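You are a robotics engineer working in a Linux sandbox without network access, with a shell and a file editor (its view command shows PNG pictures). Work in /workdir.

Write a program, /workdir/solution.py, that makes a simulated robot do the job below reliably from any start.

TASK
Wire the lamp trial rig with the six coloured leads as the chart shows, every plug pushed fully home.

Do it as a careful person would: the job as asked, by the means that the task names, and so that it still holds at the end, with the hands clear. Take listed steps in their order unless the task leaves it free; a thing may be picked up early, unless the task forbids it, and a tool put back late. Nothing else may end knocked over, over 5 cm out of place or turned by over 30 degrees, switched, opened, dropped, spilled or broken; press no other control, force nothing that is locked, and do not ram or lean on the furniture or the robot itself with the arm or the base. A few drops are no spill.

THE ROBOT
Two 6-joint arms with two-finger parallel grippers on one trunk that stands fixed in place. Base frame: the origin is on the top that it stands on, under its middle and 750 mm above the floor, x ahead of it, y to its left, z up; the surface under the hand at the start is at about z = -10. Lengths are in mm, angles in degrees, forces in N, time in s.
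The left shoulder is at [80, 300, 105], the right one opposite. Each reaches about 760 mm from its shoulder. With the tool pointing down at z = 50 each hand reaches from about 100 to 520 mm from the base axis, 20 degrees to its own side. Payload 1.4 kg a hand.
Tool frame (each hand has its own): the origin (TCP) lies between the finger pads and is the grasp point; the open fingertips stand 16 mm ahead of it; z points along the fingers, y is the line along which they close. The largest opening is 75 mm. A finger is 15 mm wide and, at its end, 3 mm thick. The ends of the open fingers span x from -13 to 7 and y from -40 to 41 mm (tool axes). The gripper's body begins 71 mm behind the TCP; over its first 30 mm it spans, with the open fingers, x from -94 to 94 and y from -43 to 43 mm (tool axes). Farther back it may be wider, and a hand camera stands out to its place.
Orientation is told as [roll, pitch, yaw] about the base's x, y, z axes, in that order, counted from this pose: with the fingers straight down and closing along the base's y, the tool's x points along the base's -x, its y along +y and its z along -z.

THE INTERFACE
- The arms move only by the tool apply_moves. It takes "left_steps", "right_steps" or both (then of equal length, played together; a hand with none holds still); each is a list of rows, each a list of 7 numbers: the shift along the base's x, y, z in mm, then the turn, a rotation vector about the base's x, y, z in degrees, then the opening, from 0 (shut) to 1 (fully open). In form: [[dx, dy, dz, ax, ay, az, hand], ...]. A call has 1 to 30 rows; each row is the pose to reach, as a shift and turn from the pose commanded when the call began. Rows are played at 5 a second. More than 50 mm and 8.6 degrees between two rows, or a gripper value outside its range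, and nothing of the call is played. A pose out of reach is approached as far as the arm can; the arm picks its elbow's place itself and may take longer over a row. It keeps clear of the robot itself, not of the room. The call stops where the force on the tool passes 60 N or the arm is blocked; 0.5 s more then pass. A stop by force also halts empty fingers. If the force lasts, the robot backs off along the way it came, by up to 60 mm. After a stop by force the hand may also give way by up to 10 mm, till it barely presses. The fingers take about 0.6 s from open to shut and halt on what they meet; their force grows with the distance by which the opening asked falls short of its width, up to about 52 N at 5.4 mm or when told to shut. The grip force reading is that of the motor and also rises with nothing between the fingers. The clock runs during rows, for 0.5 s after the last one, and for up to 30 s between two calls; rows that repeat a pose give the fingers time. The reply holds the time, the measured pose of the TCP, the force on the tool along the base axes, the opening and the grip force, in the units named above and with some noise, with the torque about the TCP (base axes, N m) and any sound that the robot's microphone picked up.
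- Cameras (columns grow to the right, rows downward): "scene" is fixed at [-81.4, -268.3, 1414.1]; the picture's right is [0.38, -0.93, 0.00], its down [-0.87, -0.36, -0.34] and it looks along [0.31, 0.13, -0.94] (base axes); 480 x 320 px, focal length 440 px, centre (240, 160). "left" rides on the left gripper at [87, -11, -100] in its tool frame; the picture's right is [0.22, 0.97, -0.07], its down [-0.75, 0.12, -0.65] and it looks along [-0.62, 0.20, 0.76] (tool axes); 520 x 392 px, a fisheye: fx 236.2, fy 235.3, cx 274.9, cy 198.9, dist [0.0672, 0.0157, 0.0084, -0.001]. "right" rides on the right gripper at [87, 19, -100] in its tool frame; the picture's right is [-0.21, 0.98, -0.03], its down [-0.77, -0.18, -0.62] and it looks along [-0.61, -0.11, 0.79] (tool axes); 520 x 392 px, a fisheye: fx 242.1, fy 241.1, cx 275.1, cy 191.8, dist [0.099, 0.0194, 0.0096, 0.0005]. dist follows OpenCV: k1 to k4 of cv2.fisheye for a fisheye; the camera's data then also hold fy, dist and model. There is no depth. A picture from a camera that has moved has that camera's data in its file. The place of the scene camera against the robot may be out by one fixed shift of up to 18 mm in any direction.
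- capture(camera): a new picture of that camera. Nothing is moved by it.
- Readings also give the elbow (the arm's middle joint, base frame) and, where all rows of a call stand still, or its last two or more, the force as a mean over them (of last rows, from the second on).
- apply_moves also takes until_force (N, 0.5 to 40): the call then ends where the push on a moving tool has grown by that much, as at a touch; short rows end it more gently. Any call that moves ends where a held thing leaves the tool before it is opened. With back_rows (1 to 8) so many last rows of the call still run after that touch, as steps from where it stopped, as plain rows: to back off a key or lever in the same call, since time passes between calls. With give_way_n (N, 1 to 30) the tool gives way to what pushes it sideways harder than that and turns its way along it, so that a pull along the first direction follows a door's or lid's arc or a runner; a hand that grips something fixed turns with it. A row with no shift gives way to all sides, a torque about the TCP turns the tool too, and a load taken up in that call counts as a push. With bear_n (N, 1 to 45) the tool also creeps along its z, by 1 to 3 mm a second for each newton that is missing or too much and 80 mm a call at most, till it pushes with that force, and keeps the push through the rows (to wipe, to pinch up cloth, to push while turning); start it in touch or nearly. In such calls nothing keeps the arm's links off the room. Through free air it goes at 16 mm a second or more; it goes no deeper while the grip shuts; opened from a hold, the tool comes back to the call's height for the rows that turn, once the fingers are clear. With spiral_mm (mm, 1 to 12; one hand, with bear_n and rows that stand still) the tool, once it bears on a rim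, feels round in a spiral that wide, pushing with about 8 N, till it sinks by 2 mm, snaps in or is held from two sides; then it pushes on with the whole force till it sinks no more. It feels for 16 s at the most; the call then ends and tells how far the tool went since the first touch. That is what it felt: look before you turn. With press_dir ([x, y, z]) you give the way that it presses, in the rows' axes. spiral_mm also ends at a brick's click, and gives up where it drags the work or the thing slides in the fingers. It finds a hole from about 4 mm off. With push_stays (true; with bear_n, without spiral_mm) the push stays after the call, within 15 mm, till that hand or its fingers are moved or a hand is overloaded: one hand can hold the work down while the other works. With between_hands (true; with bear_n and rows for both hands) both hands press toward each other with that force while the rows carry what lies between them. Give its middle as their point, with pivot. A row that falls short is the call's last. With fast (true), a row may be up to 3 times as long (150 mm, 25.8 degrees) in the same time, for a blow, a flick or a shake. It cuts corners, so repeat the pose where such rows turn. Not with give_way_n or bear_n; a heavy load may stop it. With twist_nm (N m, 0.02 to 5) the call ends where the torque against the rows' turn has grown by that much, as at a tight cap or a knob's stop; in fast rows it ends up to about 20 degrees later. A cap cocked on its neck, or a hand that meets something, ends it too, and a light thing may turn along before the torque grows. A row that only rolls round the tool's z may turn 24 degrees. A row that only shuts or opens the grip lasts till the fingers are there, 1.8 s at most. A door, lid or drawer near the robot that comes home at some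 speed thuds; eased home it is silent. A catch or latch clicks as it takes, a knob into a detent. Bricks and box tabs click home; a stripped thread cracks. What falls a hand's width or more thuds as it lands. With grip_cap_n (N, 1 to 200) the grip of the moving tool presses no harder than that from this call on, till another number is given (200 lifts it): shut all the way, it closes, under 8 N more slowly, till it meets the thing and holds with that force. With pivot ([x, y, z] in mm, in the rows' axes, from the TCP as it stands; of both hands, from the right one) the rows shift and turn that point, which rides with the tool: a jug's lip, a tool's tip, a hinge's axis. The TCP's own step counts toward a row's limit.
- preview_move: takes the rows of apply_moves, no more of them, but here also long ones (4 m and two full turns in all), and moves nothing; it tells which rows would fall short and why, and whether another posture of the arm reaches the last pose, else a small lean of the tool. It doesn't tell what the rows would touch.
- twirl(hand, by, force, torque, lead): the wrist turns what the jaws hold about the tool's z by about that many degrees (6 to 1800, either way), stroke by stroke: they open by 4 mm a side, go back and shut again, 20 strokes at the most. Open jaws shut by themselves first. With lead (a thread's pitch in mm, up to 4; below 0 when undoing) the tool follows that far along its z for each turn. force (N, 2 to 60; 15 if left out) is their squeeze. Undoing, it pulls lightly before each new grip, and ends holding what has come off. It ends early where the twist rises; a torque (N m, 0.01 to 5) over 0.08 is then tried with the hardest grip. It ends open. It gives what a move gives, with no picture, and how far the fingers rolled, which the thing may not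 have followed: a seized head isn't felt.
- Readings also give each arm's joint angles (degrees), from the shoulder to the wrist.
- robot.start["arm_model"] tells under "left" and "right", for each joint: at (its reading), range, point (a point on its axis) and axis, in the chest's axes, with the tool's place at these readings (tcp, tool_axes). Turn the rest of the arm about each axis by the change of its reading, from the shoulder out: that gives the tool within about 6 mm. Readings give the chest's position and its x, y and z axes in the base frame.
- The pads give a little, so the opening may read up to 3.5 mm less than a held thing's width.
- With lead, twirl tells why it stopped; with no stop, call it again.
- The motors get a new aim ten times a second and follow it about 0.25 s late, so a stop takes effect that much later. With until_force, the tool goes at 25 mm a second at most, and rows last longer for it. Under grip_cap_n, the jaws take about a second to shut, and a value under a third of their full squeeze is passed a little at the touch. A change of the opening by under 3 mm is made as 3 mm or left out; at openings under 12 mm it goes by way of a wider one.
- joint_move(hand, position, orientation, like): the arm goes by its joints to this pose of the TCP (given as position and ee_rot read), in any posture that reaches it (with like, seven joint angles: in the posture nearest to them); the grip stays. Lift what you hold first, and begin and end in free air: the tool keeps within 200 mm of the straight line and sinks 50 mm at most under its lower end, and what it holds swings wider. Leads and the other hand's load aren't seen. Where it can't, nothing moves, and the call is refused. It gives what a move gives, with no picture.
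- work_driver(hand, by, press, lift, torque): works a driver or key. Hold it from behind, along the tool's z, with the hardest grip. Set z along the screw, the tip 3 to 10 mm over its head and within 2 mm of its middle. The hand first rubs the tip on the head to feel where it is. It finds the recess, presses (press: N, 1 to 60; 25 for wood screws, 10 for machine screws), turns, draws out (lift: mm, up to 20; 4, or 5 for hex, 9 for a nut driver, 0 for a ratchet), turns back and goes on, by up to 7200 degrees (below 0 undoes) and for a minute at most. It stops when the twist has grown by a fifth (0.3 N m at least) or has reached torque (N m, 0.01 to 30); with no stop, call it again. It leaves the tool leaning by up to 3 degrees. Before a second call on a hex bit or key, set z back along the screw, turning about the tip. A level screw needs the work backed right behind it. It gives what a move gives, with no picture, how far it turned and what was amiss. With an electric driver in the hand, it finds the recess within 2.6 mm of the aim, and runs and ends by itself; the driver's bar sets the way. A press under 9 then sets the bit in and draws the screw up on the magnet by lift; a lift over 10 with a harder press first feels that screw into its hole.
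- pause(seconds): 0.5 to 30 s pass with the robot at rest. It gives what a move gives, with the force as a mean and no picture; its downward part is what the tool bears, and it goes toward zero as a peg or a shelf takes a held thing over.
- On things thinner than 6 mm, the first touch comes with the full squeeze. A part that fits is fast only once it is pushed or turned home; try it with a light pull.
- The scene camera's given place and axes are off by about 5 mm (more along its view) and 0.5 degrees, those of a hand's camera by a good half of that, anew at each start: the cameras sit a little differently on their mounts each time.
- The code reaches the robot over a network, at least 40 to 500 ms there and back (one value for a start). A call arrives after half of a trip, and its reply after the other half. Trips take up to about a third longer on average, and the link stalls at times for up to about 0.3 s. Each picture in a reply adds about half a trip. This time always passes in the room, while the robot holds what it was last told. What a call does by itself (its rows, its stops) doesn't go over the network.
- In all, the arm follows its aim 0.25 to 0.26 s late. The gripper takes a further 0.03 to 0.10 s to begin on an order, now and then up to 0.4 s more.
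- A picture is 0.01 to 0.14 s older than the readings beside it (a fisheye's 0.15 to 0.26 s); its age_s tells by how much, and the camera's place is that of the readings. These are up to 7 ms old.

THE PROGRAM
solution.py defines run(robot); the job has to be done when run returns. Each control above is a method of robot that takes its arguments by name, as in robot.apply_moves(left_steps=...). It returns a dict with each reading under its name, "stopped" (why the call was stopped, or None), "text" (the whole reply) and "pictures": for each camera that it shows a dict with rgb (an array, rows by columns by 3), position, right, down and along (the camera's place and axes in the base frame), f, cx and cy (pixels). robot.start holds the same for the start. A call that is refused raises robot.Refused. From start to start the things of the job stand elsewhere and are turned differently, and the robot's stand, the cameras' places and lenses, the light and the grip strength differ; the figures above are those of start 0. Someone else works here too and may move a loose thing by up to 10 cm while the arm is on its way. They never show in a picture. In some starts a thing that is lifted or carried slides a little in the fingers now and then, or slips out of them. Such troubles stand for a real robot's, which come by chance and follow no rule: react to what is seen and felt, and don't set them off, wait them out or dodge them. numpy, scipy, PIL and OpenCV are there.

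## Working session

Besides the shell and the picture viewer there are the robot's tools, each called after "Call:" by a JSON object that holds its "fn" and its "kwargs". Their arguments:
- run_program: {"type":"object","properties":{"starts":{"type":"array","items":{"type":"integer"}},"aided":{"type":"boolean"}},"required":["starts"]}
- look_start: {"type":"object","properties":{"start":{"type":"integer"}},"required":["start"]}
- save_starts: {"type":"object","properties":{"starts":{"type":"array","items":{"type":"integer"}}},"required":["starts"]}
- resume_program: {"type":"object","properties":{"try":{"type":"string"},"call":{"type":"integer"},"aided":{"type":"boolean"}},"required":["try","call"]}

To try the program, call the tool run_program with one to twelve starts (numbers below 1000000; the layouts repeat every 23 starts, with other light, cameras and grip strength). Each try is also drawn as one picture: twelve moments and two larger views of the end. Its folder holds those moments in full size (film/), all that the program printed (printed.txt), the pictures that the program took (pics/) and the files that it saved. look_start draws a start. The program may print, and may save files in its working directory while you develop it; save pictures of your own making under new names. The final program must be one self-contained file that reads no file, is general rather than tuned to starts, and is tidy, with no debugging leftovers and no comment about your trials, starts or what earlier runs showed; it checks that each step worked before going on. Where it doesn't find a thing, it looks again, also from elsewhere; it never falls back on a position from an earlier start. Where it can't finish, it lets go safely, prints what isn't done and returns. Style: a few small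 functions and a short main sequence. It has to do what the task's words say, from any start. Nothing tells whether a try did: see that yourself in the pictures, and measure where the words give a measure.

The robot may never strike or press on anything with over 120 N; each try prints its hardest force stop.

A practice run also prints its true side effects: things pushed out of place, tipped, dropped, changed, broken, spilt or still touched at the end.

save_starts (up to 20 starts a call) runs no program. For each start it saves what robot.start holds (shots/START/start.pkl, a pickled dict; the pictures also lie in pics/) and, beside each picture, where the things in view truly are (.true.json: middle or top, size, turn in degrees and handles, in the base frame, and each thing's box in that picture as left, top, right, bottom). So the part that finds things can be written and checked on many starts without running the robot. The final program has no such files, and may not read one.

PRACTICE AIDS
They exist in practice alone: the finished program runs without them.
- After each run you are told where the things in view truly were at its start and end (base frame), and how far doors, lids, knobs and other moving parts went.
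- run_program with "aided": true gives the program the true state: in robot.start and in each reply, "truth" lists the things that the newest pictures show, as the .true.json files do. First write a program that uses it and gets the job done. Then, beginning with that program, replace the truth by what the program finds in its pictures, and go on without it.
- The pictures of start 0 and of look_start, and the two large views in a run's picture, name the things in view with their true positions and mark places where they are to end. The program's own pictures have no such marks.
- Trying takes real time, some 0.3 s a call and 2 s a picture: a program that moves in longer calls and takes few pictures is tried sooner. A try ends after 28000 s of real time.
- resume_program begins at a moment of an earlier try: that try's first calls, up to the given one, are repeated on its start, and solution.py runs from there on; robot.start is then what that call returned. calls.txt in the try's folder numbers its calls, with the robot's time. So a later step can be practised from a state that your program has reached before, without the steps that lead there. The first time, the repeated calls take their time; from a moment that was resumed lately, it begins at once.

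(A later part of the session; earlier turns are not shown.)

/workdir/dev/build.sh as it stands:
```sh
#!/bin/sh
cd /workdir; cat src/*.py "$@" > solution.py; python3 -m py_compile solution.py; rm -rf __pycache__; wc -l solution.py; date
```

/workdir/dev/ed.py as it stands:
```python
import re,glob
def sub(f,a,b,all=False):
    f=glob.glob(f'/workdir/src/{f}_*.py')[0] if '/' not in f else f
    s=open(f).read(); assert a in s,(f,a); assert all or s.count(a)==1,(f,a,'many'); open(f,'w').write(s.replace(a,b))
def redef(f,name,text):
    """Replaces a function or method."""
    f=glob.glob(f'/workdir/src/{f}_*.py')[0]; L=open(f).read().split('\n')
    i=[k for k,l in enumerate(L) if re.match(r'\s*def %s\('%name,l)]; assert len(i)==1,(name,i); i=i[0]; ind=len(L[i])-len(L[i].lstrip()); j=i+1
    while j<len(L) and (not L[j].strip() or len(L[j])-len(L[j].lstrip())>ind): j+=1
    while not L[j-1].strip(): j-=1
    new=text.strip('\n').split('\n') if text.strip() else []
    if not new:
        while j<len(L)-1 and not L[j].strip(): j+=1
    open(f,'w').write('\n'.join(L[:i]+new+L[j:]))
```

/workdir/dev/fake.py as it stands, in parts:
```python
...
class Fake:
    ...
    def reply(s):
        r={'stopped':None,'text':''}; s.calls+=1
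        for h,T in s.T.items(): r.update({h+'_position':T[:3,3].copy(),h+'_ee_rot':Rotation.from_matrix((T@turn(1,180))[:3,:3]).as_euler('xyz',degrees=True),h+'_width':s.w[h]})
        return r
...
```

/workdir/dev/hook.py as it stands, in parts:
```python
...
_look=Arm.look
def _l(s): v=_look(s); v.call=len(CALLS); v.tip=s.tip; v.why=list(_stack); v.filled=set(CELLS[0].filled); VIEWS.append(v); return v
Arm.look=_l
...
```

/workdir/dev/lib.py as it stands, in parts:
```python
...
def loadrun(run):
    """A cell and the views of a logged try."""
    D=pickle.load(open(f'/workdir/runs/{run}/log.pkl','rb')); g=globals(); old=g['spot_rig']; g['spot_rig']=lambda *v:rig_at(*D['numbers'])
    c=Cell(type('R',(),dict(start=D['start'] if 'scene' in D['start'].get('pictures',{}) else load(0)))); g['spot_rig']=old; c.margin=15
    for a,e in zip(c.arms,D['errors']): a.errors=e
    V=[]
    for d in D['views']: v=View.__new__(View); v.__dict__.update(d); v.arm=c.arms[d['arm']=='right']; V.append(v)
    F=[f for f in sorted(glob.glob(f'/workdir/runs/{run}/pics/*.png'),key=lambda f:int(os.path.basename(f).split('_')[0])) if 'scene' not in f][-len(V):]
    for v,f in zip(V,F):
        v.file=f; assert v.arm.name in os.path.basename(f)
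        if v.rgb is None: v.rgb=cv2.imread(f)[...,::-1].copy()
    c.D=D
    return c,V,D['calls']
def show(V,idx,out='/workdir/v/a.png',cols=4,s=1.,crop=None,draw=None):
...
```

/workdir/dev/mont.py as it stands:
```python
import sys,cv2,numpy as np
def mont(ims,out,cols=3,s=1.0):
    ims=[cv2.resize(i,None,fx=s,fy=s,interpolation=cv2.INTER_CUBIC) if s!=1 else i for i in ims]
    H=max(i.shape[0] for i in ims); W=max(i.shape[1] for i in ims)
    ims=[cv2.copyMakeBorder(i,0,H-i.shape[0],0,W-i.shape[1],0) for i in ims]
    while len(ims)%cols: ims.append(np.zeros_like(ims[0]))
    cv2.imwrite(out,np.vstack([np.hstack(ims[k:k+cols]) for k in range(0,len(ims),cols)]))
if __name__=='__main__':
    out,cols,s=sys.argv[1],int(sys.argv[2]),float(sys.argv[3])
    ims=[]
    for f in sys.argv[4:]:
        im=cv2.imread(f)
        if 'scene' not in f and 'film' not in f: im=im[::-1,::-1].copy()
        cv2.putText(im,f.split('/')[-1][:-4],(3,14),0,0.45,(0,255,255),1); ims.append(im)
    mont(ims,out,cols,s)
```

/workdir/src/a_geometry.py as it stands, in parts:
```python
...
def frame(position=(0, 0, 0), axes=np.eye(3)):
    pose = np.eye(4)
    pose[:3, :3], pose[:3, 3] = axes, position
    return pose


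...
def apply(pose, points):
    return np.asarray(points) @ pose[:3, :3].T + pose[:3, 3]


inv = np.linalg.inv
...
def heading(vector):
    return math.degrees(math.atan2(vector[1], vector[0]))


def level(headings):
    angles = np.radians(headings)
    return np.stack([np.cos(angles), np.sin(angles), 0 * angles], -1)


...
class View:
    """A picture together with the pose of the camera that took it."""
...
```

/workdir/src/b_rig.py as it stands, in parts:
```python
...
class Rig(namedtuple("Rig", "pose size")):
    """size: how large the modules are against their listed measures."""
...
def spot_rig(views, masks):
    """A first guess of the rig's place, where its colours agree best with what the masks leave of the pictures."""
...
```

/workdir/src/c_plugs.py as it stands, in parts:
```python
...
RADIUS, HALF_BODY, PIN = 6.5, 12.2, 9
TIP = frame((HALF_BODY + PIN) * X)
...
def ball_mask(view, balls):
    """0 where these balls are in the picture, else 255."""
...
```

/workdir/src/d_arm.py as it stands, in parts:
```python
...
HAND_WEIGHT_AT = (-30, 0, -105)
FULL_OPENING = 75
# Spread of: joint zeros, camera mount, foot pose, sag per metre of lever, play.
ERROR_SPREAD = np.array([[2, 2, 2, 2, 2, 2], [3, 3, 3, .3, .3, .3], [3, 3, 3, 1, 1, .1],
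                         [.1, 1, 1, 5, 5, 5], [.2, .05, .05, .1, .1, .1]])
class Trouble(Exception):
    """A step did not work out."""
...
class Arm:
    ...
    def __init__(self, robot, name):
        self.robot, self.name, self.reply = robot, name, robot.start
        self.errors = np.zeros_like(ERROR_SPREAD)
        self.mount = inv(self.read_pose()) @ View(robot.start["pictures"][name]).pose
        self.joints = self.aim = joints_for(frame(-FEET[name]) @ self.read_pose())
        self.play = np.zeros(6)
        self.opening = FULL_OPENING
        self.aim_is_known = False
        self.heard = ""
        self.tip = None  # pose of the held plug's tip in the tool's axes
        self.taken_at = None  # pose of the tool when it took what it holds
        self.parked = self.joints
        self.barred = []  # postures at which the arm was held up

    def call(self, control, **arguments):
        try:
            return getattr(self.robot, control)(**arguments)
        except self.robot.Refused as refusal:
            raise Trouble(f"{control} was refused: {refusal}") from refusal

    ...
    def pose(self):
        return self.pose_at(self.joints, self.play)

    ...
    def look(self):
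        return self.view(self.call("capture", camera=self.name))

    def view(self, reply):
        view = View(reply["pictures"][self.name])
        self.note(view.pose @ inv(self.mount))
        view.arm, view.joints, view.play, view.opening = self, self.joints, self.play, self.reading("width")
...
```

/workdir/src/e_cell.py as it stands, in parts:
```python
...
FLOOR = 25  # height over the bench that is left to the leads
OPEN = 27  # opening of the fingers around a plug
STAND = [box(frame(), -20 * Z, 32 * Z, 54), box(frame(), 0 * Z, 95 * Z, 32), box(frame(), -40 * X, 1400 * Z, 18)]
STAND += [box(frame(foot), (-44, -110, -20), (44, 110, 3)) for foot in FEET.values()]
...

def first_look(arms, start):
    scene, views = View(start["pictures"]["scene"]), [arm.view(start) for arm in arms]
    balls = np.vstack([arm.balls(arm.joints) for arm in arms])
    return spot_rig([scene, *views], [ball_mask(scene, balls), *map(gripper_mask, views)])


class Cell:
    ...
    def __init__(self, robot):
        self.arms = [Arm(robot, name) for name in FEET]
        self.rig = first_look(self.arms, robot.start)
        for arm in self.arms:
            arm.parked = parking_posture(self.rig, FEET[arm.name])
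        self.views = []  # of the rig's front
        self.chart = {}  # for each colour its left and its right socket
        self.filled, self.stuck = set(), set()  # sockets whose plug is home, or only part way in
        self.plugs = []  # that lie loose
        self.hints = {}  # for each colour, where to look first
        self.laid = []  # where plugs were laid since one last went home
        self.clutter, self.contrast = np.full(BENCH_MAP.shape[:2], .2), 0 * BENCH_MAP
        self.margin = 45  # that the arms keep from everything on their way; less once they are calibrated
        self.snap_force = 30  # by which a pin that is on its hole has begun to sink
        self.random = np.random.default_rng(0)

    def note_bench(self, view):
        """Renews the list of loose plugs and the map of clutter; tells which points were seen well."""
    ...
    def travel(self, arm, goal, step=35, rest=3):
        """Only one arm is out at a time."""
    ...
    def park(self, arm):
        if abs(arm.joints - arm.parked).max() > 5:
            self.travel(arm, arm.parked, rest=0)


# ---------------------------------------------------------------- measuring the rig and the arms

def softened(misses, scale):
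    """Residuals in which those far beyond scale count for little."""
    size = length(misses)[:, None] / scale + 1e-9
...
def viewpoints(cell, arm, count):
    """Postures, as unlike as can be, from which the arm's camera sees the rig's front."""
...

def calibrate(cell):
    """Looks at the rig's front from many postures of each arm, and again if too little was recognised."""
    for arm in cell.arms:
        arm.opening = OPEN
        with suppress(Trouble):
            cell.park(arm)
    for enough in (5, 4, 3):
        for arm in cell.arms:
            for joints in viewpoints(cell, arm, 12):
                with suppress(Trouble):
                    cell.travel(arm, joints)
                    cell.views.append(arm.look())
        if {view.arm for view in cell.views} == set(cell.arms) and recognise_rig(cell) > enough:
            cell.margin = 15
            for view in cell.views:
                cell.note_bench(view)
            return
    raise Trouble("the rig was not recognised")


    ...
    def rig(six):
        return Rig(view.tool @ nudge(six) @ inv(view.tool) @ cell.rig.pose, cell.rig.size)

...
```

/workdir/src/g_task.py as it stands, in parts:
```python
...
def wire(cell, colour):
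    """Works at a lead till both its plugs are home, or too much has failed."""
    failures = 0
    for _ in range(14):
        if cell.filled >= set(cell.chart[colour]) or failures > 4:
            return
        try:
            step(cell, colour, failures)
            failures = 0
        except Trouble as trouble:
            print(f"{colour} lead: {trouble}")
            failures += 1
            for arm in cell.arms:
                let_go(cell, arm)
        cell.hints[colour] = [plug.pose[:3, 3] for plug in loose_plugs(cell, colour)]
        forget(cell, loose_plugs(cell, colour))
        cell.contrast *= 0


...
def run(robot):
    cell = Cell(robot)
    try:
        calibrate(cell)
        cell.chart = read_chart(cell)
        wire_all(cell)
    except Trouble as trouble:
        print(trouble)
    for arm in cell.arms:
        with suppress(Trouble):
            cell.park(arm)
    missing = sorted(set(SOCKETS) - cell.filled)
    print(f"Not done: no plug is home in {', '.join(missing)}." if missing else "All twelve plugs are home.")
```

View /workdir/v/a.png

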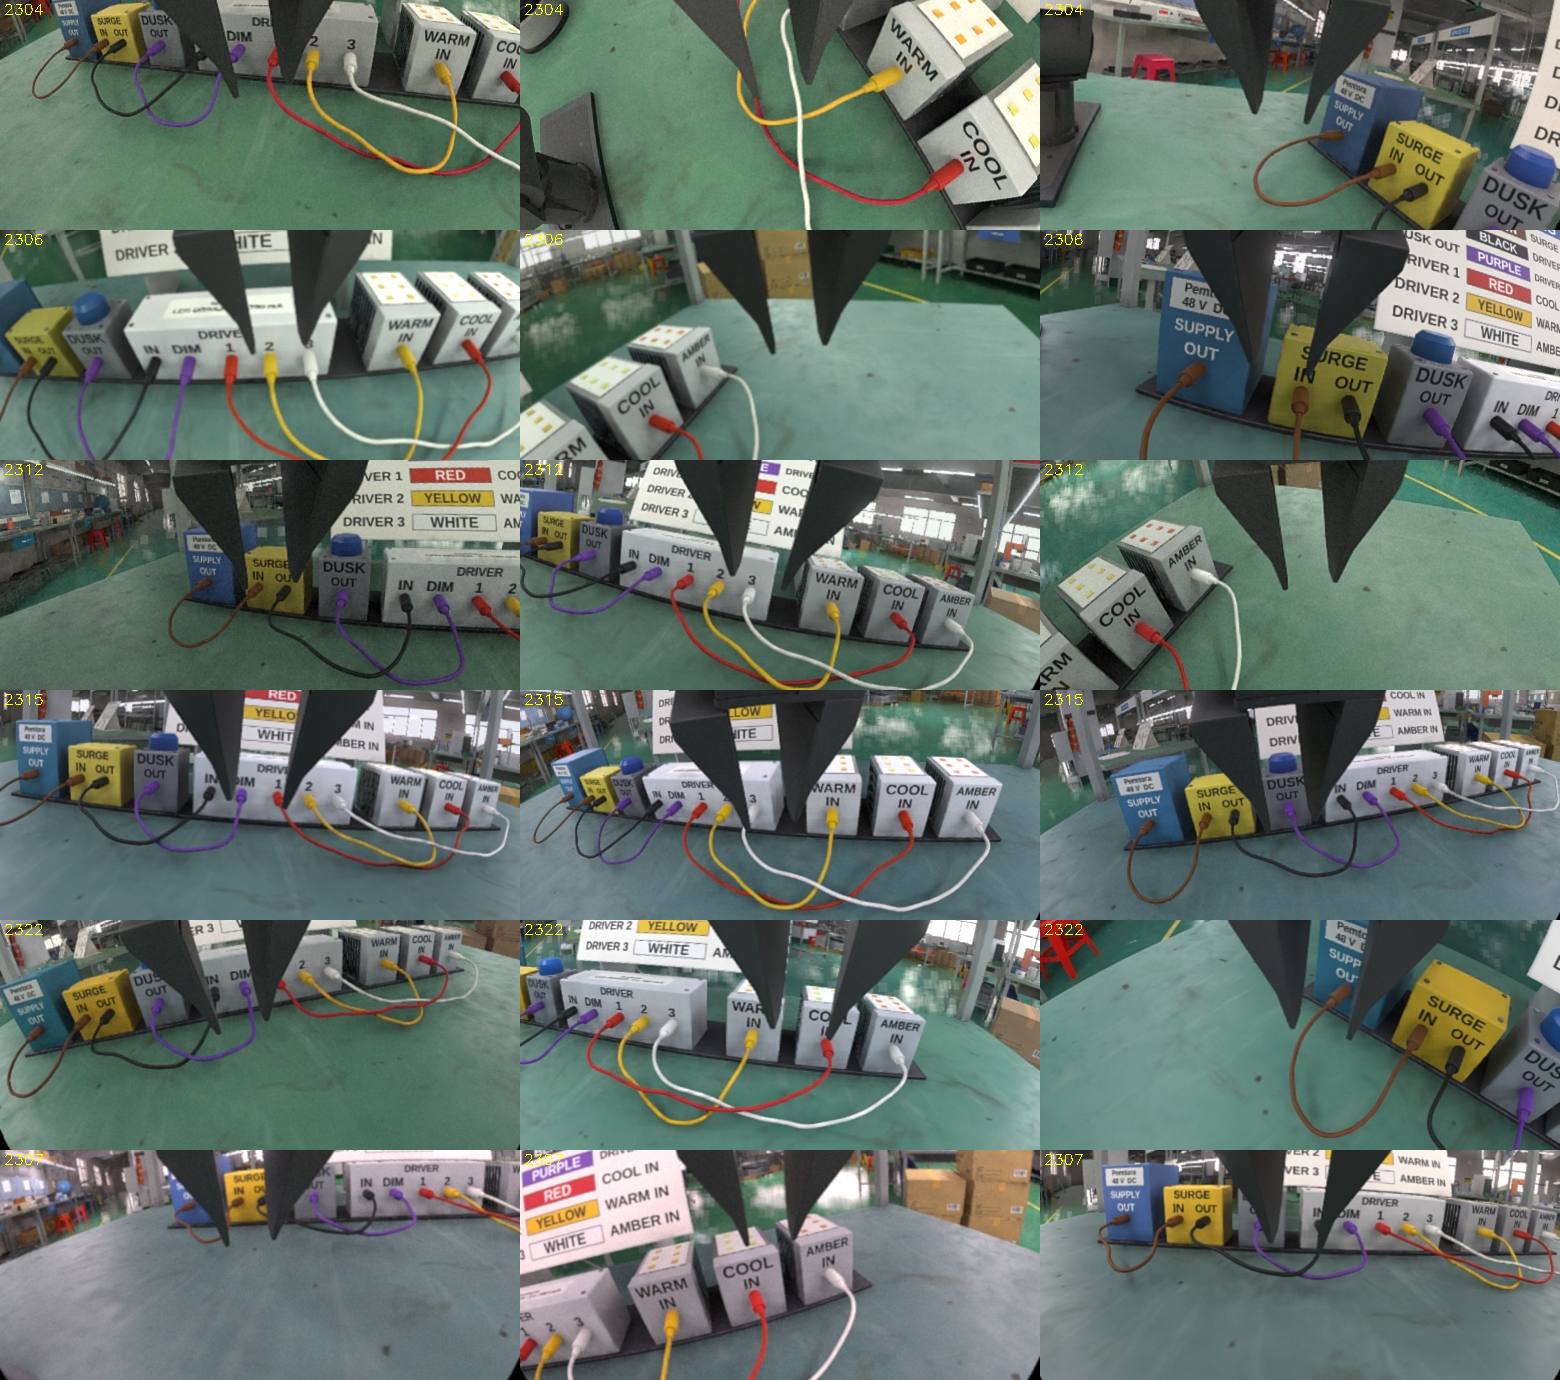

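```bash
cd /workdir && rm -rf dev/src_038 && cp -r src dev/src_038 && cat src/a_geometry.py src/b_rig.py src/bb_chart.py
```

```text
"""Wires the lamp trial rig.

The hand cameras first look at the rig's lettering from many postures, which tells where the rig is and how far
the arms' readings are off, and the chart is read. Then each plug is found, laid anew if it can't be taken as it
lies, carried to its socket and pushed till it snaps home. Last the sockets are looked over and the arms parked.

Lengths are in mm, angles in degrees; poses are 4 x 4 matrices.
"""
import itertools
import math
import re
from collections import namedtuple
from contextlib import suppress

import cv2
import numpy as np
from scipy.cluster.hierarchy import fclusterdata
from scipy.interpolate import interp1d
from scipy.optimize import least_squares, linear_sum_assignment
from scipy.spatial.distance import cdist
from scipy.spatial.transform import Rotation

# ---------------------------------------------------------------- geometry

X, Y, Z = np.eye(3)


def frame(position=(0, 0, 0), axes=np.eye(3)):
    pose = np.eye(4)
    pose[:3, :3], pose[:3, 3] = axes, position
    return pose


def turn(axis, angle):
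    """The pose that turns about x (0), y (1) or z (2)."""
    i, j = (axis + 1) % 3, (axis + 2) % 3
    pose = np.eye(4)
    pose[i, i] = pose[j, j] = math.cos(math.radians(angle))
    pose[j, i] = math.sin(math.radians(angle))
    pose[i, j] = -pose[j, i]
    return pose


def nudge(six):
    return frame(six[:3]) @ turn(2, six[5]) @ turn(1, six[4]) @ turn(0, six[3])


def apply(pose, points):
    return np.asarray(points) @ pose[:3, :3].T + pose[:3, 3]


inv = np.linalg.inv


def length(vectors):
    return np.sqrt(np.einsum("...i,...i", vectors, vectors))


def unit(vectors):
    return vectors / (length(vectors)[..., None] + 1e-9)


def heading(vector):
    return math.degrees(math.atan2(vector[1], vector[0]))


def level(headings):
    angles = np.radians(headings)
    return np.stack([np.cos(angles), np.sin(angles), 0 * angles], -1)


def grid(*axes):
    return np.stack(np.meshgrid(*axes, indexing="ij"), -1)


def box(pose, low, high, rounding=0):
    """A box, grown to all sides by rounding."""
    return inv(pose @ frame(np.add(low, high) / 2)), np.subtract(high, low) / 2, rounding


def box_distance(boxes, points):
    """From each point to the nearest box; below 0 inside."""
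    beyond = np.array([abs(apply(into, points)) - half for into, half, _ in boxes])
    distances = length(np.maximum(beyond, 0)) + np.minimum(beyond.max(-1), 0)
    return (distances.T - [rounding for _, _, rounding in boxes]).T.min(0)


def ball_gap(these, those):
    return (cdist(these[:, :3], those[:, :3]) - these[:, 3:] - those[:, 3]).min()


class View:
    """A picture together with the pose of the camera that took it."""

    def __init__(self, picture):
        self.rgb = picture["rgb"]
        axes = np.array([picture[key] for key in ("right", "down", "along")]).T
        self.pose = frame(picture["position"], Rotation.from_matrix(axes).as_matrix())
        self.focal = np.array([picture["f"], picture.get("fy", picture["f"])])
        self.centre = np.array([picture["cx"], picture["cy"]]) - 0.5
        self.fisheye = picture.get("dist") if picture.get("model") == "fisheye" else None

    def pixels(self, points):
        local = apply(inv(self.pose), points)
        off_axis = length(local[..., :2]) + 1e-9
        angle = np.minimum(np.arctan2(off_axis, local[..., 2]), 1.5)
        if self.fisheye is None:
            radius = np.tan(angle)
        else:
            radius = angle * np.polyval([*self.fisheye[::-1], 1], angle ** 2)
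        return self.centre + self.focal * local[..., :2] * (radius / off_axis)[..., None]

    def sample(self, image, points):
        """The image's values at a 2-d array of points in the room; 0 outside the picture."""
        return cv2.remap(image, self.pixels(points).astype(np.float32), None, cv2.INTER_LINEAR)


# ---------------------------------------------------------------- the arms' build

# Joints: base yaw, shoulder, elbow, wrist pitch, wrist yaw, roll; all counted as on the right arm.
FEET = {"left": np.array([60., 300, 0]), "right": np.array([60., -300, 0])}
UPPER_ARM, FOREARM, WRIST, HAND = (0, 0, 264), (245, 0, 60), (74, 0, 0), (44, 0, 166.3)
SHOULDER = (20, 0, 105)


def links(joints):
    """Poses of shoulder, elbow, wrist pitch joint, wrist centre and tool, from the arm's foot."""
    shoulder = turn(2, joints[0]) @ frame(SHOULDER)
    elbow = shoulder @ turn(1, joints[1]) @ frame(UPPER_ARM)
    pitch = elbow @ turn(1, joints[2] - 90) @ frame(FOREARM)
    wrist = pitch @ turn(1, joints[3]) @ frame(WRIST)
    tool = wrist @ turn(2, joints[4]) @ turn(0, joints[5]) @ turn(1, 90) @ frame(HAND)
    return np.array([shoulder, elbow, pitch, wrist, tool])


def joints_for(tool):
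    """The joint angles that put the tool at this pose from the arm's foot, or None."""
    x, y, z = tool[:3, 3] - tool[:3, :3] @ HAND
    yaw = heading((x, y))
    hand = turn(2, -yaw) @ tool @ turn(1, -90)
    pitch = math.atan2(-hand[2, 0], hand[0, 0])
    ahead = math.hypot(x, y) - SHOULDER[0] - WRIST[0] * math.cos(pitch)
    above = z - SHOULDER[2] + WRIST[0] * math.sin(pitch)
    upper, fore = UPPER_ARM[2], math.hypot(*FOREARM)
    cosine = (ahead ** 2 + above ** 2 - upper ** 2 - fore ** 2) / (2 * upper * fore)
    if abs(cosine) > 1:
        return None
    bend = math.acos(cosine)
    shoulder = math.atan2(ahead, above) - math.atan2(fore * math.sin(bend), upper + fore * cosine)
    elbow = bend + math.atan2(FOREARM[2], FOREARM[0])
    return np.degrees([math.radians(yaw), shoulder, elbow, pitch + math.pi / 2 - shoulder - elbow,
                       math.asin(np.clip(hand[1, 0], -1, 1)), math.atan2(-hand[1, 2], hand[1, 1])])


def levers(joints, point):
    """How a point of the tool moves with each joint, in mm per radian."""
    shoulder, elbow, pitch, wrist, tool = links(joints)
    axes = [Z, shoulder[:3, 1], elbow[:3, 1], pitch[:3, 1], wrist[:3, 2], tool[:3, 2]]
    pivots = np.array([np.eye(4), shoulder, elbow, pitch, wrist, wrist])[:, :3, 3]
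    return np.cross(axes, apply(tool, point) - pivots)


def hand_balls():
    """Balls (x, y, z, radius) that outline the fingers, the gripper's body and the camera."""
    balls = [(-44, 0, -130, 40), (-44, 0, -166, 42), (87, 12, -103, 22), (87, -12, -103, 22), (45, 0, -105, 20)]
    for z, front, side in ((11, -3, 14), (-8, -20, 20), (-29, -38, 28), (-44, -56, 36), (-60, -92, 30)):
        balls += [(x, y, z, 3) for x in (4, front) for y in (-side, side)]
    balls += [(-44 + 44 * x, 38 * y, z, 6) for x, y, _ in level(np.arange(0, 360, 30)) for z in (-77, -100)]
    return np.array(balls)


HAND_BALLS = hand_balls()
LINK_RADII = [40, 36, 36, 36, 36, 44] + [40] * 6 + [30, 42]


def arm_balls(foot, joints):
    """Balls that outline upper arm, forearm, the wrist's motor and the hand, in that order."""
    shoulder, elbow, pitch, wrist, tool = foot @ links(joints)
    centres = [np.linspace(shoulder[:3, 3], elbow[:3, 3], 6), np.linspace(apply(elbow, (60, 0, 60)), pitch[:3, 3], 6),
               apply(wrist, [(-45, 0, 42), (0, 0, 66)]), apply(tool, HAND_BALLS[:, :3])]
    return np.c_[np.vstack(centres), np.r_[LINK_RADII, HAND_BALLS[:, 3]]]


def own_gap(balls):
    """Between the hand and its own upper arm."""
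    return ball_gap(balls[len(LINK_RADII):], balls[:6])


# ---------------------------------------------------------------- the rig

# The rig's axes: to the right along its front, into the sockets, up; from the middle of the sockets' row.
MODULES = {  # middle, width, depth, top, colour
    "SUPPLY": (-374.6, 85, 85, 77, (55, 95, 150)), "SURGE": (-264.7, 85, 60, 45, (180, 165, 45)),
    "DUSK": (-166.5, 63, 60, 45, (115, 120, 130)), "DRIVER": (-1.4, 214, 70, 45, (185, 185, 190)),
    "WARM": (190.8, 67, 85, 45, (185, 185, 185)), "COOL": (282.8, 67, 85, 45, (185, 185, 185)),
    "AMBER": (374.8, 67, 85, 45, (185, 185, 185))}
SOCKETS = {"SUPPLY OUT": 0, "SURGE IN": -20, "SURGE OUT": 20, "DUSK OUT": 0,  # left to right; from the module's middle
           "DRIVER IN": -84, "DRIVER DIM": -44, "DRIVER 1": 2, "DRIVER 2": 42, "DRIVER 3": 82,
           "WARM IN": 0, "COOL IN": 0, "AMBER IN": 0}
WORD_SIZES = {"OUT": (30.5, 10.5), "IN": (15.5, 13), "DIM": (29.5, 12.5), "1": (5.5, 13.5),
              "2": (9, 12), "3": (8.5, 11.5), "SUPPLY": (53, 10), "SURGE": (53, 10.5),
              "DUSK": (49.5, 12.5), "DRIVER": (53, 10), "WARM": (53, 12.5), "COOL": (52.5, 13),
              "AMBER": (53, 10.5)}
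SOCKET_HEIGHT, PLATE, HALF_BENCH = 35, 6.5, 690
BOARD = frame(111 * Y) @ turn(0, -19)  # that bears the chart
CHART_ROWS = np.linspace(285, 80, 6)  # up the board
FINE = 0.5  # mm per pixel of a flattened view of the rig's front


def lettering(text, size, font=cv2.FONT_HERSHEY_SIMPLEX):
    canvas = np.zeros((120, 100 * len(text)), np.uint8)
    cv2.putText(canvas, text, (15, 90), font, 3, 255, 12)
    x, y, w, h = cv2.boundingRect(canvas)
    return cv2.resize(canvas[y:y + h, x:x + w] if w else canvas, size, interpolation=cv2.INTER_AREA) / 255


def as_seen(look):
    return cv2.GaussianBlur(np.pad(look, 5).astype(np.float32), (0, 0), 1.8)


def word_image(word):
    return lettering(word, [round(side / FINE) for side in WORD_SIZES[word]])


def front_marks():
    """Of each hole and word on the rig's front: its module's middle, its place from there, its look."""
    steps = np.arange(-4.5, 4.6, FINE)
    hole = -1. * (length(grid(steps, steps)) < 3.3)
    marks = [(module, (0, 0, 34.5), word_image(module)) for module in MODULES]
    for name, across in SOCKETS.items():
        module, word = name.split()
        marks += [(module, (across - 1.3 * (word == "1"), 0, 16.1), word_image(word))]
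    marks = [(module, place, look if module == "SUPPLY" else -look) for module, place, look in marks]
    marks += [(name.split()[0], (across, 0, 0), hole) for name, across in SOCKETS.items()]
    return [(MODULES[module][0] * X, np.array(place), as_seen(look)) for module, place, look in marks]


MARKS = front_marks()


class Rig(namedtuple("Rig", "pose size")):
    """size: how large the modules are against their listed measures."""

    def points(self, middles, places):
        return apply(self.pose, middles + self.size * np.asarray(places))

    def socket(self, name):
        """The mouth of a socket, with the axes of a plug that points into it."""
        return self.pose @ frame((MODULES[name.split()[0]][0] + self.size * SOCKETS[name]) * X) @ turn(2, 90)

    def bench(self):
        return self.pose[2, 3] - self.size * SOCKET_HEIGHT - PLATE

    def boxes(self):
        """The modules, the dusk sensor, the plate under them, the chart behind and the bench's two posts."""
        parts = [(middle, (-width / 2, 0, -50), (width / 2, depth, top))
                 for middle, width, depth, top, _ in MODULES.values()]
        parts += [(MODULES["DUSK"][0], (-18, 10, 0), (18, 50, 67)), (0, (-440, -10, -50), (440, 95, -SOCKET_HEIGHT))]
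        boxes = [box(self.pose @ frame(middle * X), *self.size * np.array(corners)) for middle, *corners in parts]
        boxes += [box(self.pose @ BOARD, (-215, -3, -50), (245, 40, 440))]
        return boxes + [box(self.pose @ frame(across * X), (-42, 280, -50), (42, 365, 1000)) for across in (-708, 732)]


def rig_at(x, y, z, yaw, size):
    return Rig(frame((x, y, z)) @ turn(2, yaw - 90), size)


def tints(rgb):
    """Brightness and two hues, on a scale on which a change of the light is only a shift."""
    mix = np.array([[.2, .2, .2], [1, 1, -2], [-2, 2, 0]], np.float32)
    return np.log(np.asarray(rgb, np.float32) + 15) @ mix.T


def colour_sketch():
    """Points on and around the rig, with their colours."""
    dots = []
    for middle, width, depth, top, colour in MODULES.values():
        for across in middle + np.linspace(-.3, .3, 3) * width:
            dots += [((across, .25 * depth, top), colour), ((across, .75 * depth, top), colour),
                     ((across, 0, -12), colour)]
    dots += [((across, back, -SOCKET_HEIGHT), (45, 45, 45)) for across in (-320, -120, 123, 138, 237, 329)
             for back in (5, 25)]
    dots += [((across, back, -SOCKET_HEIGHT - PLATE), (95, 135, 130)) for across in range(-400, 401, 50)
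             for back in (-30, -60)]
    dots += [((across, back, -SOCKET_HEIGHT - PLATE), (95, 135, 130)) for across in (-480, 480) for back in (-20, 20)]
    for up in CHART_ROWS[:-1]:
        dots += [(apply(BOARD, (across, 0, up)), (130, 90, 80)) for across in (-50, 60)]
        dots += [(apply(BOARD, (across, 0, up - 21)), (195, 195, 195)) for across in (-180, -100, 110, 190)]
    return np.array([place for place, _ in dots]), tints([colour for _, colour in dots])


def spot_rig(views, masks):
    """A first guess of the rig's place, where its colours agree best with what the masks leave of the pictures."""
    places, wanted = colour_sketch()
    images = [np.dstack([cv2.GaussianBlur(tints(view.rgb), (0, 0), 1.5), mask]) for view, mask in zip(views, masks)]

    def agreement(origins, yaw):
        points = origins[:, None] + apply(turn(2, yaw - 90), places)
        total = 0
        for view, image in zip(views, images):
            sampled = view.sample(image, points)
            seen = sampled[..., 3:] > 250
            count = seen.sum(1, keepdims=True) + 1e-6
            found, sought = ((part - (part * seen).sum(1, keepdims=True) / count) * seen * (2.5, 1, 1)
                             for part in (sampled[..., :3], wanted))
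            spread = np.sqrt(((found ** 2).sum((1, 2)) + 5) * ((sought ** 2).sum((1, 2)) + 5))
            total = total + np.maximum((found * sought).sum((1, 2)) / spread, 0) ** 2 * count.ravel()
        return total.max(), *origins[total.argmax()], yaw

    origins = grid(np.arange(150, 700, 15.), np.arange(-450, 450, 15.), [35]).reshape(-1, 3)
    _, x, y, z, yaw = max(agreement(origins, yaw) for yaw in range(-75, 76, 3))
    origins = grid(x + np.arange(-20, 21, 4), y + np.arange(-20, 21, 4), [z]).reshape(-1, 3)
    return rig_at(*max(agreement(origins, yaw + by) for by in range(-3, 4))[1:], 1)


def peak(scores):
    """The highest score and its place, between the pixels, from the middle of the array."""
    i, j = np.unravel_index(scores[1:-1, 1:-1].argmax(), np.subtract(scores.shape, 2))
    near = scores[i:i + 3, j:j + 3]
    if near.max() > near[1, 1]:
        return 0, np.zeros(2)
    between = [(line[0] - line[2]) / (2 * (line[0] - 2 * line[1] + line[2]) - 1e-9) for line in (near[:, 1], near[1])]
    return near[1, 1], np.array([i + 1, j + 1]) + between - (np.array(scores.shape) - 1) / 2


def find_marks(view, rig, reach, marks=MARKS):
    """The marks seen within reach of where they are expected: module's middle, place, and ray from the camera."""
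    grey = cv2.cvtColor(view.rgb, cv2.COLOR_RGB2GRAY).astype(np.float32)
    eye = apply(inv(rig.pose), view.pose[:3, 3])
    found = []
    for middle, place, look in marks:
        distance = length(eye - middle - place)
        if -eye[1] < distance * max(.35, distance / 560):
            continue
        rows, columns = (np.arange(n + round(2 * reach / FINE)) * FINE for n in look.shape)
        window = rig.points(middle, place + grid(rows.mean() - rows, [0], columns - columns.mean())[:, 0, :, ::-1])
        score, (down, right) = peak(cv2.matchTemplate(view.sample(grey, window), look, cv2.TM_CCOEFF_NORMED))
        if score > (0.88 if place[2] == 0 else 0.75):
            seen = rig.points(middle, place + FINE * np.array([right, 0, -down]))
            found.append((middle, place, unit(apply(inv(view.pose), seen))))
    return np.array(found).reshape(-1, 3, 3)


def find_names(view, rig, reach):
    """Of the marks only the modules' names, which can't be mistaken, sought at several depths."""
    return np.vstack([find_marks(view, Rig(rig.pose @ frame(depth * Y), rig.size), reach, MARKS[:len(MODULES)])
                      for depth in np.linspace(-.6, .6, 5) * reach])


# ---------------------------------------------------------------- reading the chart

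# The chart has three columns of six fields: a socket, a lead's colour, the socket of that lead's other end.
FIELDS = grid([-130, 10, 148], [0], CHART_ROWS).reshape(-1, 3)
TEXTS = [*SOCKETS, "black", "brown", "purple", "red", "white", "yellow"]
LETTER_WIDTHS = {" I": 28, "123": 56, "LT": 61, "EPSVY": 67, "ABCDHKNRU": 72, "GO": 78, "M": 83, "W": 94}


def text_look(text):
    """A text as the chart sets it, shrunk if it is too long for its field."""
    letters = [lettering(letter, (width - 10, 70), cv2.FONT_HERSHEY_COMPLEX * (letter == "1"))
               for letter in text.upper() for group, width in LETTER_WIDTHS.items() if letter in group]
    line = np.hstack([np.pad(letter, ((0, 0), (5, 5))) for letter in letters])
    height, widest = (16.2, 113.5) if text in SOCKETS else (17.3, 98)
    scale = min(height / line.shape[0], widest / line.shape[1]) / FINE
    return as_seen(cv2.resize(line, None, fx=scale, fy=scale, interpolation=cv2.INTER_AREA))


TEXT_LOOKS = [text_look(text) for text in TEXTS]


def text_scores(view, rig):
    """How well each field shows each text; the last letter, in which alone some differ, counts for a third."""
    grey = cv2.cvtColor(view.rgb, cv2.COLOR_RGB2GRAY).astype(np.float32)
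    window = grid(np.arange(22, -22, -FINE), [0], np.arange(-80, 80, FINE))[:, 0, :, ::-1]

    def score(flat, look):
        whole, last = (cv2.matchTemplate(flat[:, cut:], look[:, cut:], cv2.TM_CCOEFF_NORMED)
                       for cut in (0, look.shape[1] - 36))
        return max((2 * sign * whole + cv2.dilate(sign * last, np.ones((5, 5)))).max() / 3 for sign in (-1, 1))

    flats = (view.sample(grey, apply(rig.pose @ BOARD, field + window)) for field in FIELDS)
    return np.array([[score(flat, look) for look in TEXT_LOOKS] for flat in flats])


def best_reading(scores):
    """The text for each field, none of them twice, and how plain it is: below 0 not seen, over 1 beyond doubt."""
    _, texts = linear_sum_assignment(scores, maximize=True)
    own = scores[:, texts].diagonal()
    loss = own - scores[:, texts]
    loss_by_swap = (loss + loss.T + np.eye(len(texts))).min(1)
    return texts, np.minimum((own - .55) / .2, loss_by_swap / .06)
```

```bash
cd /workdir && for s in 2300 2302 2309 2310 2311 2342 2343 2365 2317 2321; do echo "== $s"; python3 dev/sm.py 038_start$s | grep -v "w1[0-9.]*t*p* IN$" | grep -v "move.* lay$" | sed 's/read_chart {.*}//; s/ held([^)]*)//2g' | cut -c1-170; done; grep -ho "held([^)]*)" runs/03[78]_*/dev.txt | awk -F, '{print int($2+100.5)-100}' | sort -n | uniq -c | tr '\n' ';'
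```

```text
== 2300
 plain [1.5 1.6 1.6] [6 0 7] 
284 v53 pur (280,37|-125) 0.99 l(t36) DRIVER DIM !purple plug is not where it was seen
374 v65 red (197,-40|86) 1.00 r(t36) DRIVER 1 <OOR>!right arm stopped: out of reach
535 v89 bla. (285,177|57) 0.82 l(t36) SURGE OUT h91:.88 w11.8tttttppp IN check_sockets end [] real 1451
== 2302
 plain [1.6 1.7 1.8] [ 0 11 6] 
409 v65 pur. (289,-11|74) 0.97 r(t36) DRIVER DIM h67:.89 w12.6t held(0.0,-2.1,-9)ttpppp IN
474 v76 bla. (106,-63|-152) 0.86 l(t36) DRIVER IN h78:.84 w12.6tttttpppp|tttttpppp IN
608 v91 red. (224,-523|-57) 0.98 r(t36) COOL IN h93:.93 w12.2ttttppp IN^^ check_sockets end [] real 1573
== 2309
 plain [0.3 1.5 1.6] [12 16 11] plain [1.5 1.6 1.6] [16 11 15] 
136 v33 bro (359,-86|-80) 0.99 l(t36) SURGE IN h34:.94 w11.8ttppp|tttpp IN
473 v80 bla. (120,-72|-143) 0.90 l(t36) DRIVER IN h82:.90 w11.8ttpp IN^ check_sockets end [] real 1096
== 2310
 plain [0.9 1. 1.1] [13 15 14] plain [1. 1.7 1.7] [15 11 16] 
172 v34 yel.. (279,-113|102) 0.96 r(t36) DRIVER 2 h37:.93 w11.5t held(-0.2,-2.1,-7)ttttppp IN
234 v45 whi (297,-182|73) 0.91 r(t36) DRIVER 3 h46:.96 w11.5ttttppp|tttppp|ttppp|ttttpppp IN
506 v90 red. (213,-144|122) 0.98 r(t36) DRIVER 1 h92:.97 w11.5tttpp IN check_sockets end [] real 1519
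== 2311
 plain [1.3 1.4 1.4] [ 0 1 12] 
340 v64 bla.^ (134,-114|-136) 0.91 l(t36) DRIVER IN h66:.85 w12.8t held(0.0,-1.5,3)tttppp IN
406 v73 red.x5 (188,-505|-99) 0.93 r(t36) COOL IN h78:.93 w12.8ttppp|tttpp IN check_sockets end [] real 1252
== 2342
 plain [0.3 0.8 1.6] [ 0 1 11] plain [1.6 1.7 1.8] [11 0 5] 
557 v102 red... (176,-205|92) 0.99 r(t36) DRIVER 1 h106:.96 w11.8ttpp IN check_sockets end [] real 1408
== 2343
 plain [1.7 1.8 1.8] [11 0 12] 
82 v23 bla~~ (173,-385|-75) 0.91 r(t36) DRIVER IN h24:.85 w12.6t held(0.0,-4.9,-1)ttpp IN
133 v32 bro (313,-169|6) 0.99 r(t36) SURGE IN h33:.93 w12.4tttppp|tttpp IN
167 v37 bro.x18~ drag(100,88|120) l(t-0)F (148,19|120) lay
428 v79 whi move(387,-268|145) 0.98 r(t-0)F (337,-192|92) !white plug is not where it was seen
643 v114 red (475,-516|-77) 0.99 r(t36,l-20) COOL IN h115:.94 w12.4t held(-0.2,-3.0,0)ttpp IN
696 v120 red. (328,-263|100) 0.97 r(t36) DRIVER 1 h122:.95 w12.2t held(-0.5,-3.0,0)ttpp IN check_sockets end [] real 1720
== 2365
 plain [-0.3 -0.2 0.6] [ 0 1 13] plain [0.6 0.6 0.8] [13 12 14] plain [1. 1.6 1.7] [15 11 0] plain [1.6 1.7 1.8] [11 0 12] 
450 v66 bla. (92,159|98) 0.80 r(t36) SURGE OUT h68:.72 w11.8ttpppp|tttttppp IN
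664 v98 red.~ (185,-237|72) 0.95 r(t40) DRIVER 1 h100:.94 w11.8ttttppp IN check_sockets end [] real 1826
== 2317
 plain [1.6 1.8 1.8] [11 0 12] 
218 v45 red.x8 (271,-360|-85) 0.99 r(t36) COOL IN h53:.96 w12.5tttppp|ttppp|tttppp IN
282 v58 pur (282,301|15) 0.99 l(t36) DUSK OUT h59:.96 w12.4tt held(1.0,-1.6,-4)ttppp IN
338 v67 whi (289,-52|36) 0.98 r(t36) DRIVER 3 h68:.95 w12.4ttppp|ttttppp IN
491 v85 bla. (275,270|67) 0.81 l(t36) SURGE OUT h87:.87 w12.4ttttpp IN check_sockets end [] real 1372
== 2321
 plain [-0.1 1. 1.7] [ 0 12 13] plain [1.4 1.5 1.7] [12 0 13] 
149 v33 pur (275,205|60) 0.99 r(t36) DUSK OUT h34:.96 w12.9tttttppppp|tttttppppp|ttppppp|tttppp IN
561 v88 bla.. (152,-139|-134) 0.89 l(t40) DRIVER IN h91:.86 w12.6ttppp IN check_sockets end [] real 1481
      3 -10;      5 -9;      1 -5;     10 -3;     43 -2;     87 -1;     72 0;     26 1;      3 2;      2 3;      4 6;      5 7;      1 9;
```

```bash
cd /workdir; diff -rq src dev/src_038; grep -H "held(" runs/03[78]_*/dev.txt | awk -F, '{ if ($2>4.5 || $2<-4.5) print }' | sed 's/runs.//; s/.dev.txt//' | awk '{print $1,$(NF-1),$NF}' | tr '\n' ';'
cat > /tmp/a.py <<'E'
exec(open('dev/lib.py').read())
c,V,C=loadrun('038_start2324'); c2,V2,C2=loadrun('038_start2301')
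W=[V[i] for i in (55,56,58,60)]+[V2[i] for i in (173,174,176,178)]
def draw(v):
    if v.tip is None: return []
    body=v.tool@v.tip@inv(TIP)
    return [(apply(body,e*X+level(range(0,360,15))[:,::-1]*6.5),(0,255,255)) for e in (-HALF_BODY,HALF_BODY)]
show(W,range(8),cols=4,s=2.2,crop=(170,190),draw=draw)
E
python3 /tmp/a.py
```

```text
038_start2301:1185 v176 held(0.0,6.9,-2);038_start2301:1191 v177 held(1.2,-9.5,-10);038_start2301:1196 v178 held(1.2,-9.4,-9);038_start2301:1204 v179 held(1.2,-9.4,-9);038_start2301:1209 v180 held(1.2,-9.6,-9);038_start2301:1215 v181 held(1.2,-9.6,-9);038_start2301:1220 v182 held(1.2,-9.5,-8);038_start2301:1226 v183 held(1.0,-9.8,-9);038_start2301:1232 v184 held(1.0,-9.4,-8);038_start2324: v58 held(-0.8,8.7,-2);038_start2324: v59 held(-1.2,7.0,-5);038_start2324: v60 held(-1.5,6.7,-5);038_start2324: v61 held(-1.5,6.7,-5);038_start2324: v62 held(-1.5,6.1,-6);038_start2324: v63 held(-1.5,6.3,-6);038_start2324: v64 held(-1.5,6.3,-6);038_start2324: v65 held(-1.5,6.0,-6);038_start2324: v66 held(-1.0,6.9,-5);038_start2343: v27 held(0.0,-4.9,-1);
```

View /workdir/v/a.png

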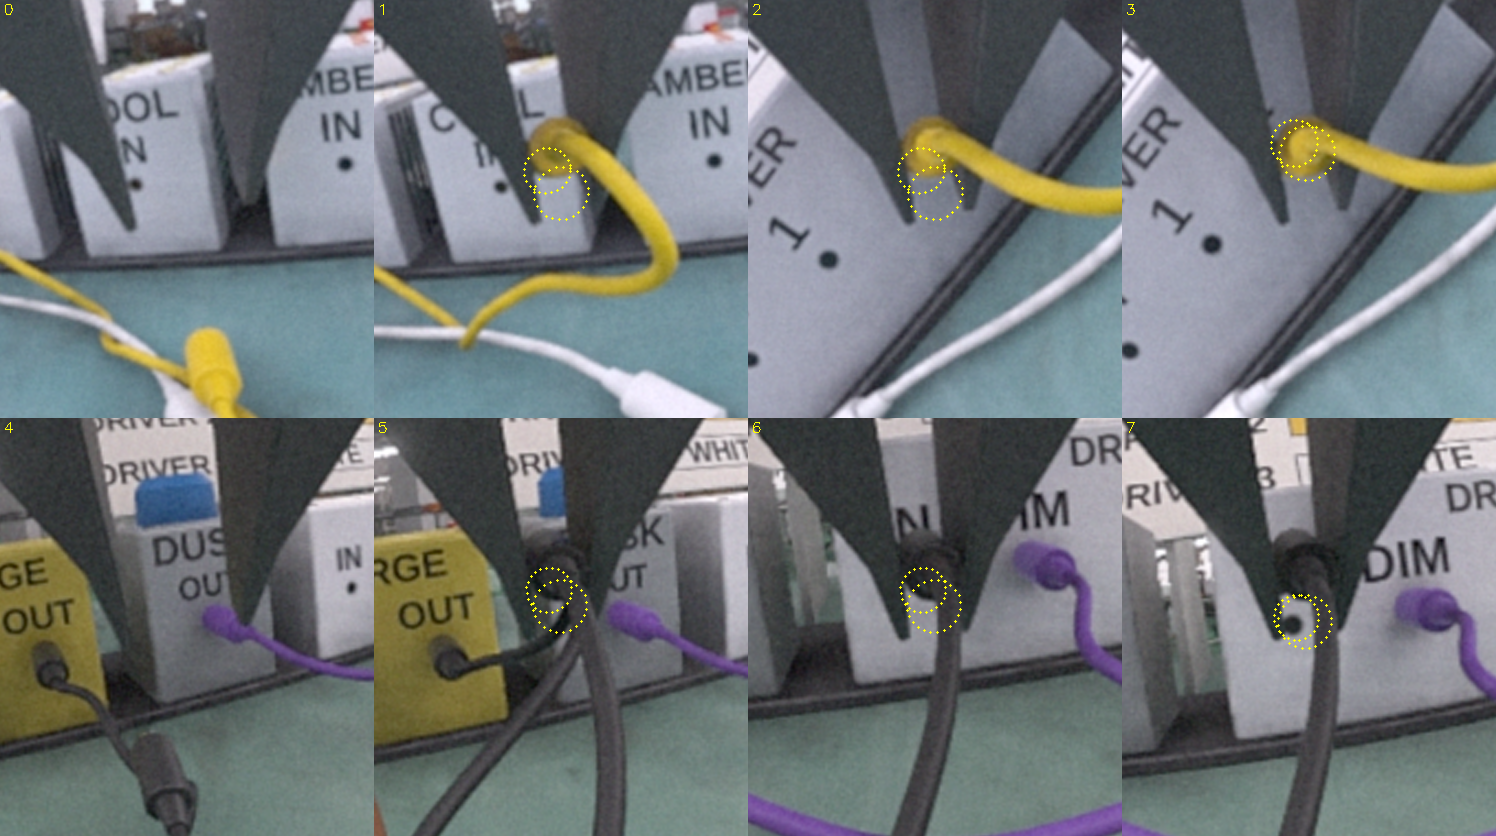

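```bash
cd /workdir && cat > /tmp/e.py <<'E'
exec(open('dev/ed.py').read())
sub('e','OPEN = 27  # opening of the fingers around a plug\n','')
sub('d','FULL_OPENING = 75\n','FULL_OPENING = 75\nOPEN = 27  # opening of the fingers around a plug\n')
sub('d','self.opening = FULL_OPENING','self.opening = OPEN')
redef('e','first_look','''
def look_for_rig(arms):
    scene, views = View(arms[0].call("capture", camera="scene")["pictures"]["scene"]), [arm.look() for arm in arms]
    balls = np.vstack([arm.balls(arm.joints) for arm in arms])
    return spot_rig([scene, *views], [ball_mask(scene, balls), *map(gripper_mask, views)])
''')
sub('e','first_look(self.arms, robot.start)','look_for_rig(self.arms)')
sub('d','''        return self.view(self.call("capture", camera=self.name))

    def view(self, reply):
        view = View(reply["pictures"][self.name])
''','''        view = View(self.call("capture", camera=self.name)["pictures"][self.name])
''')
sub('e','''            self.travel(arm, arm.parked, rest=0)
''','''            self.travel(arm, arm.parked, rest=0)

    def park_both(self):
        for arm in self.arms:
            with suppress(Trouble):
                self.park(arm)
''')
redef('e','calibrate','''
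def calibrate(cell):
    """Looks at the rig's front from many postures of each arm; if too little is recognised, seeks the rig anew."""
    cell.park_both()
    for enough in (5, 4, 3):
        for arm in cell.arms:
            for joints in viewpoints(cell, arm, 12):
                with suppress(Trouble):
                    cell.travel(arm, joints)
                    cell.views.append(arm.look())
        if {view.arm for view in cell.views} == set(cell.arms) and recognise_rig(cell) > enough:
            cell.margin = 15
            for view in cell.views:
                cell.note_bench(view)
            return
        cell.park_both()
        cell.rig = look_for_rig(cell.arms)
    raise Trouble("the rig was not recognised")
''')
sub('g','''    for arm in cell.arms:
        with suppress(Trouble):
            cell.park(arm)
    missing''','''    cell.park_both()
    missing''')
sub('dev/lib.py',"old=g['spot_rig']; g['spot_rig']=lambda","old=g['look_for_rig']; g['look_for_rig']=lambda")
sub('dev/lib.py',"g['spot_rig']=old","g['look_for_rig']=old")
sub('dev/hook.py',"v.filled=set(CELLS[0].filled)","v.filled=set(getattr(CELLS[0],'filled',()))")
E
python3 /tmp/e.py && cat > /tmp/spoil.py <<'E'


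_lfr=look_for_rig; _n_lfr=[0]
def look_for_rig(arms):
    r=_lfr(arms); _n_lfr[0]+=1; print('spotted',r.pose[:3,3].round(),round(heading(r.pose[:,1])))
    return Rig(r.pose@frame((130,-40,0)),1) if _n_lfr[0]==1 else r
_rr=recognise_rig
def recognise_rig(c):
    r=_rr(c); print('recognised',round(r,1),c.rig.pose[:3,3].round(),round(heading(c.rig.pose[:,1]))); return r
E
dev/build.sh /tmp/spoil.py dev/hook.py
```

```text
1639 solution.py
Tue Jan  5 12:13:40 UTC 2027
```

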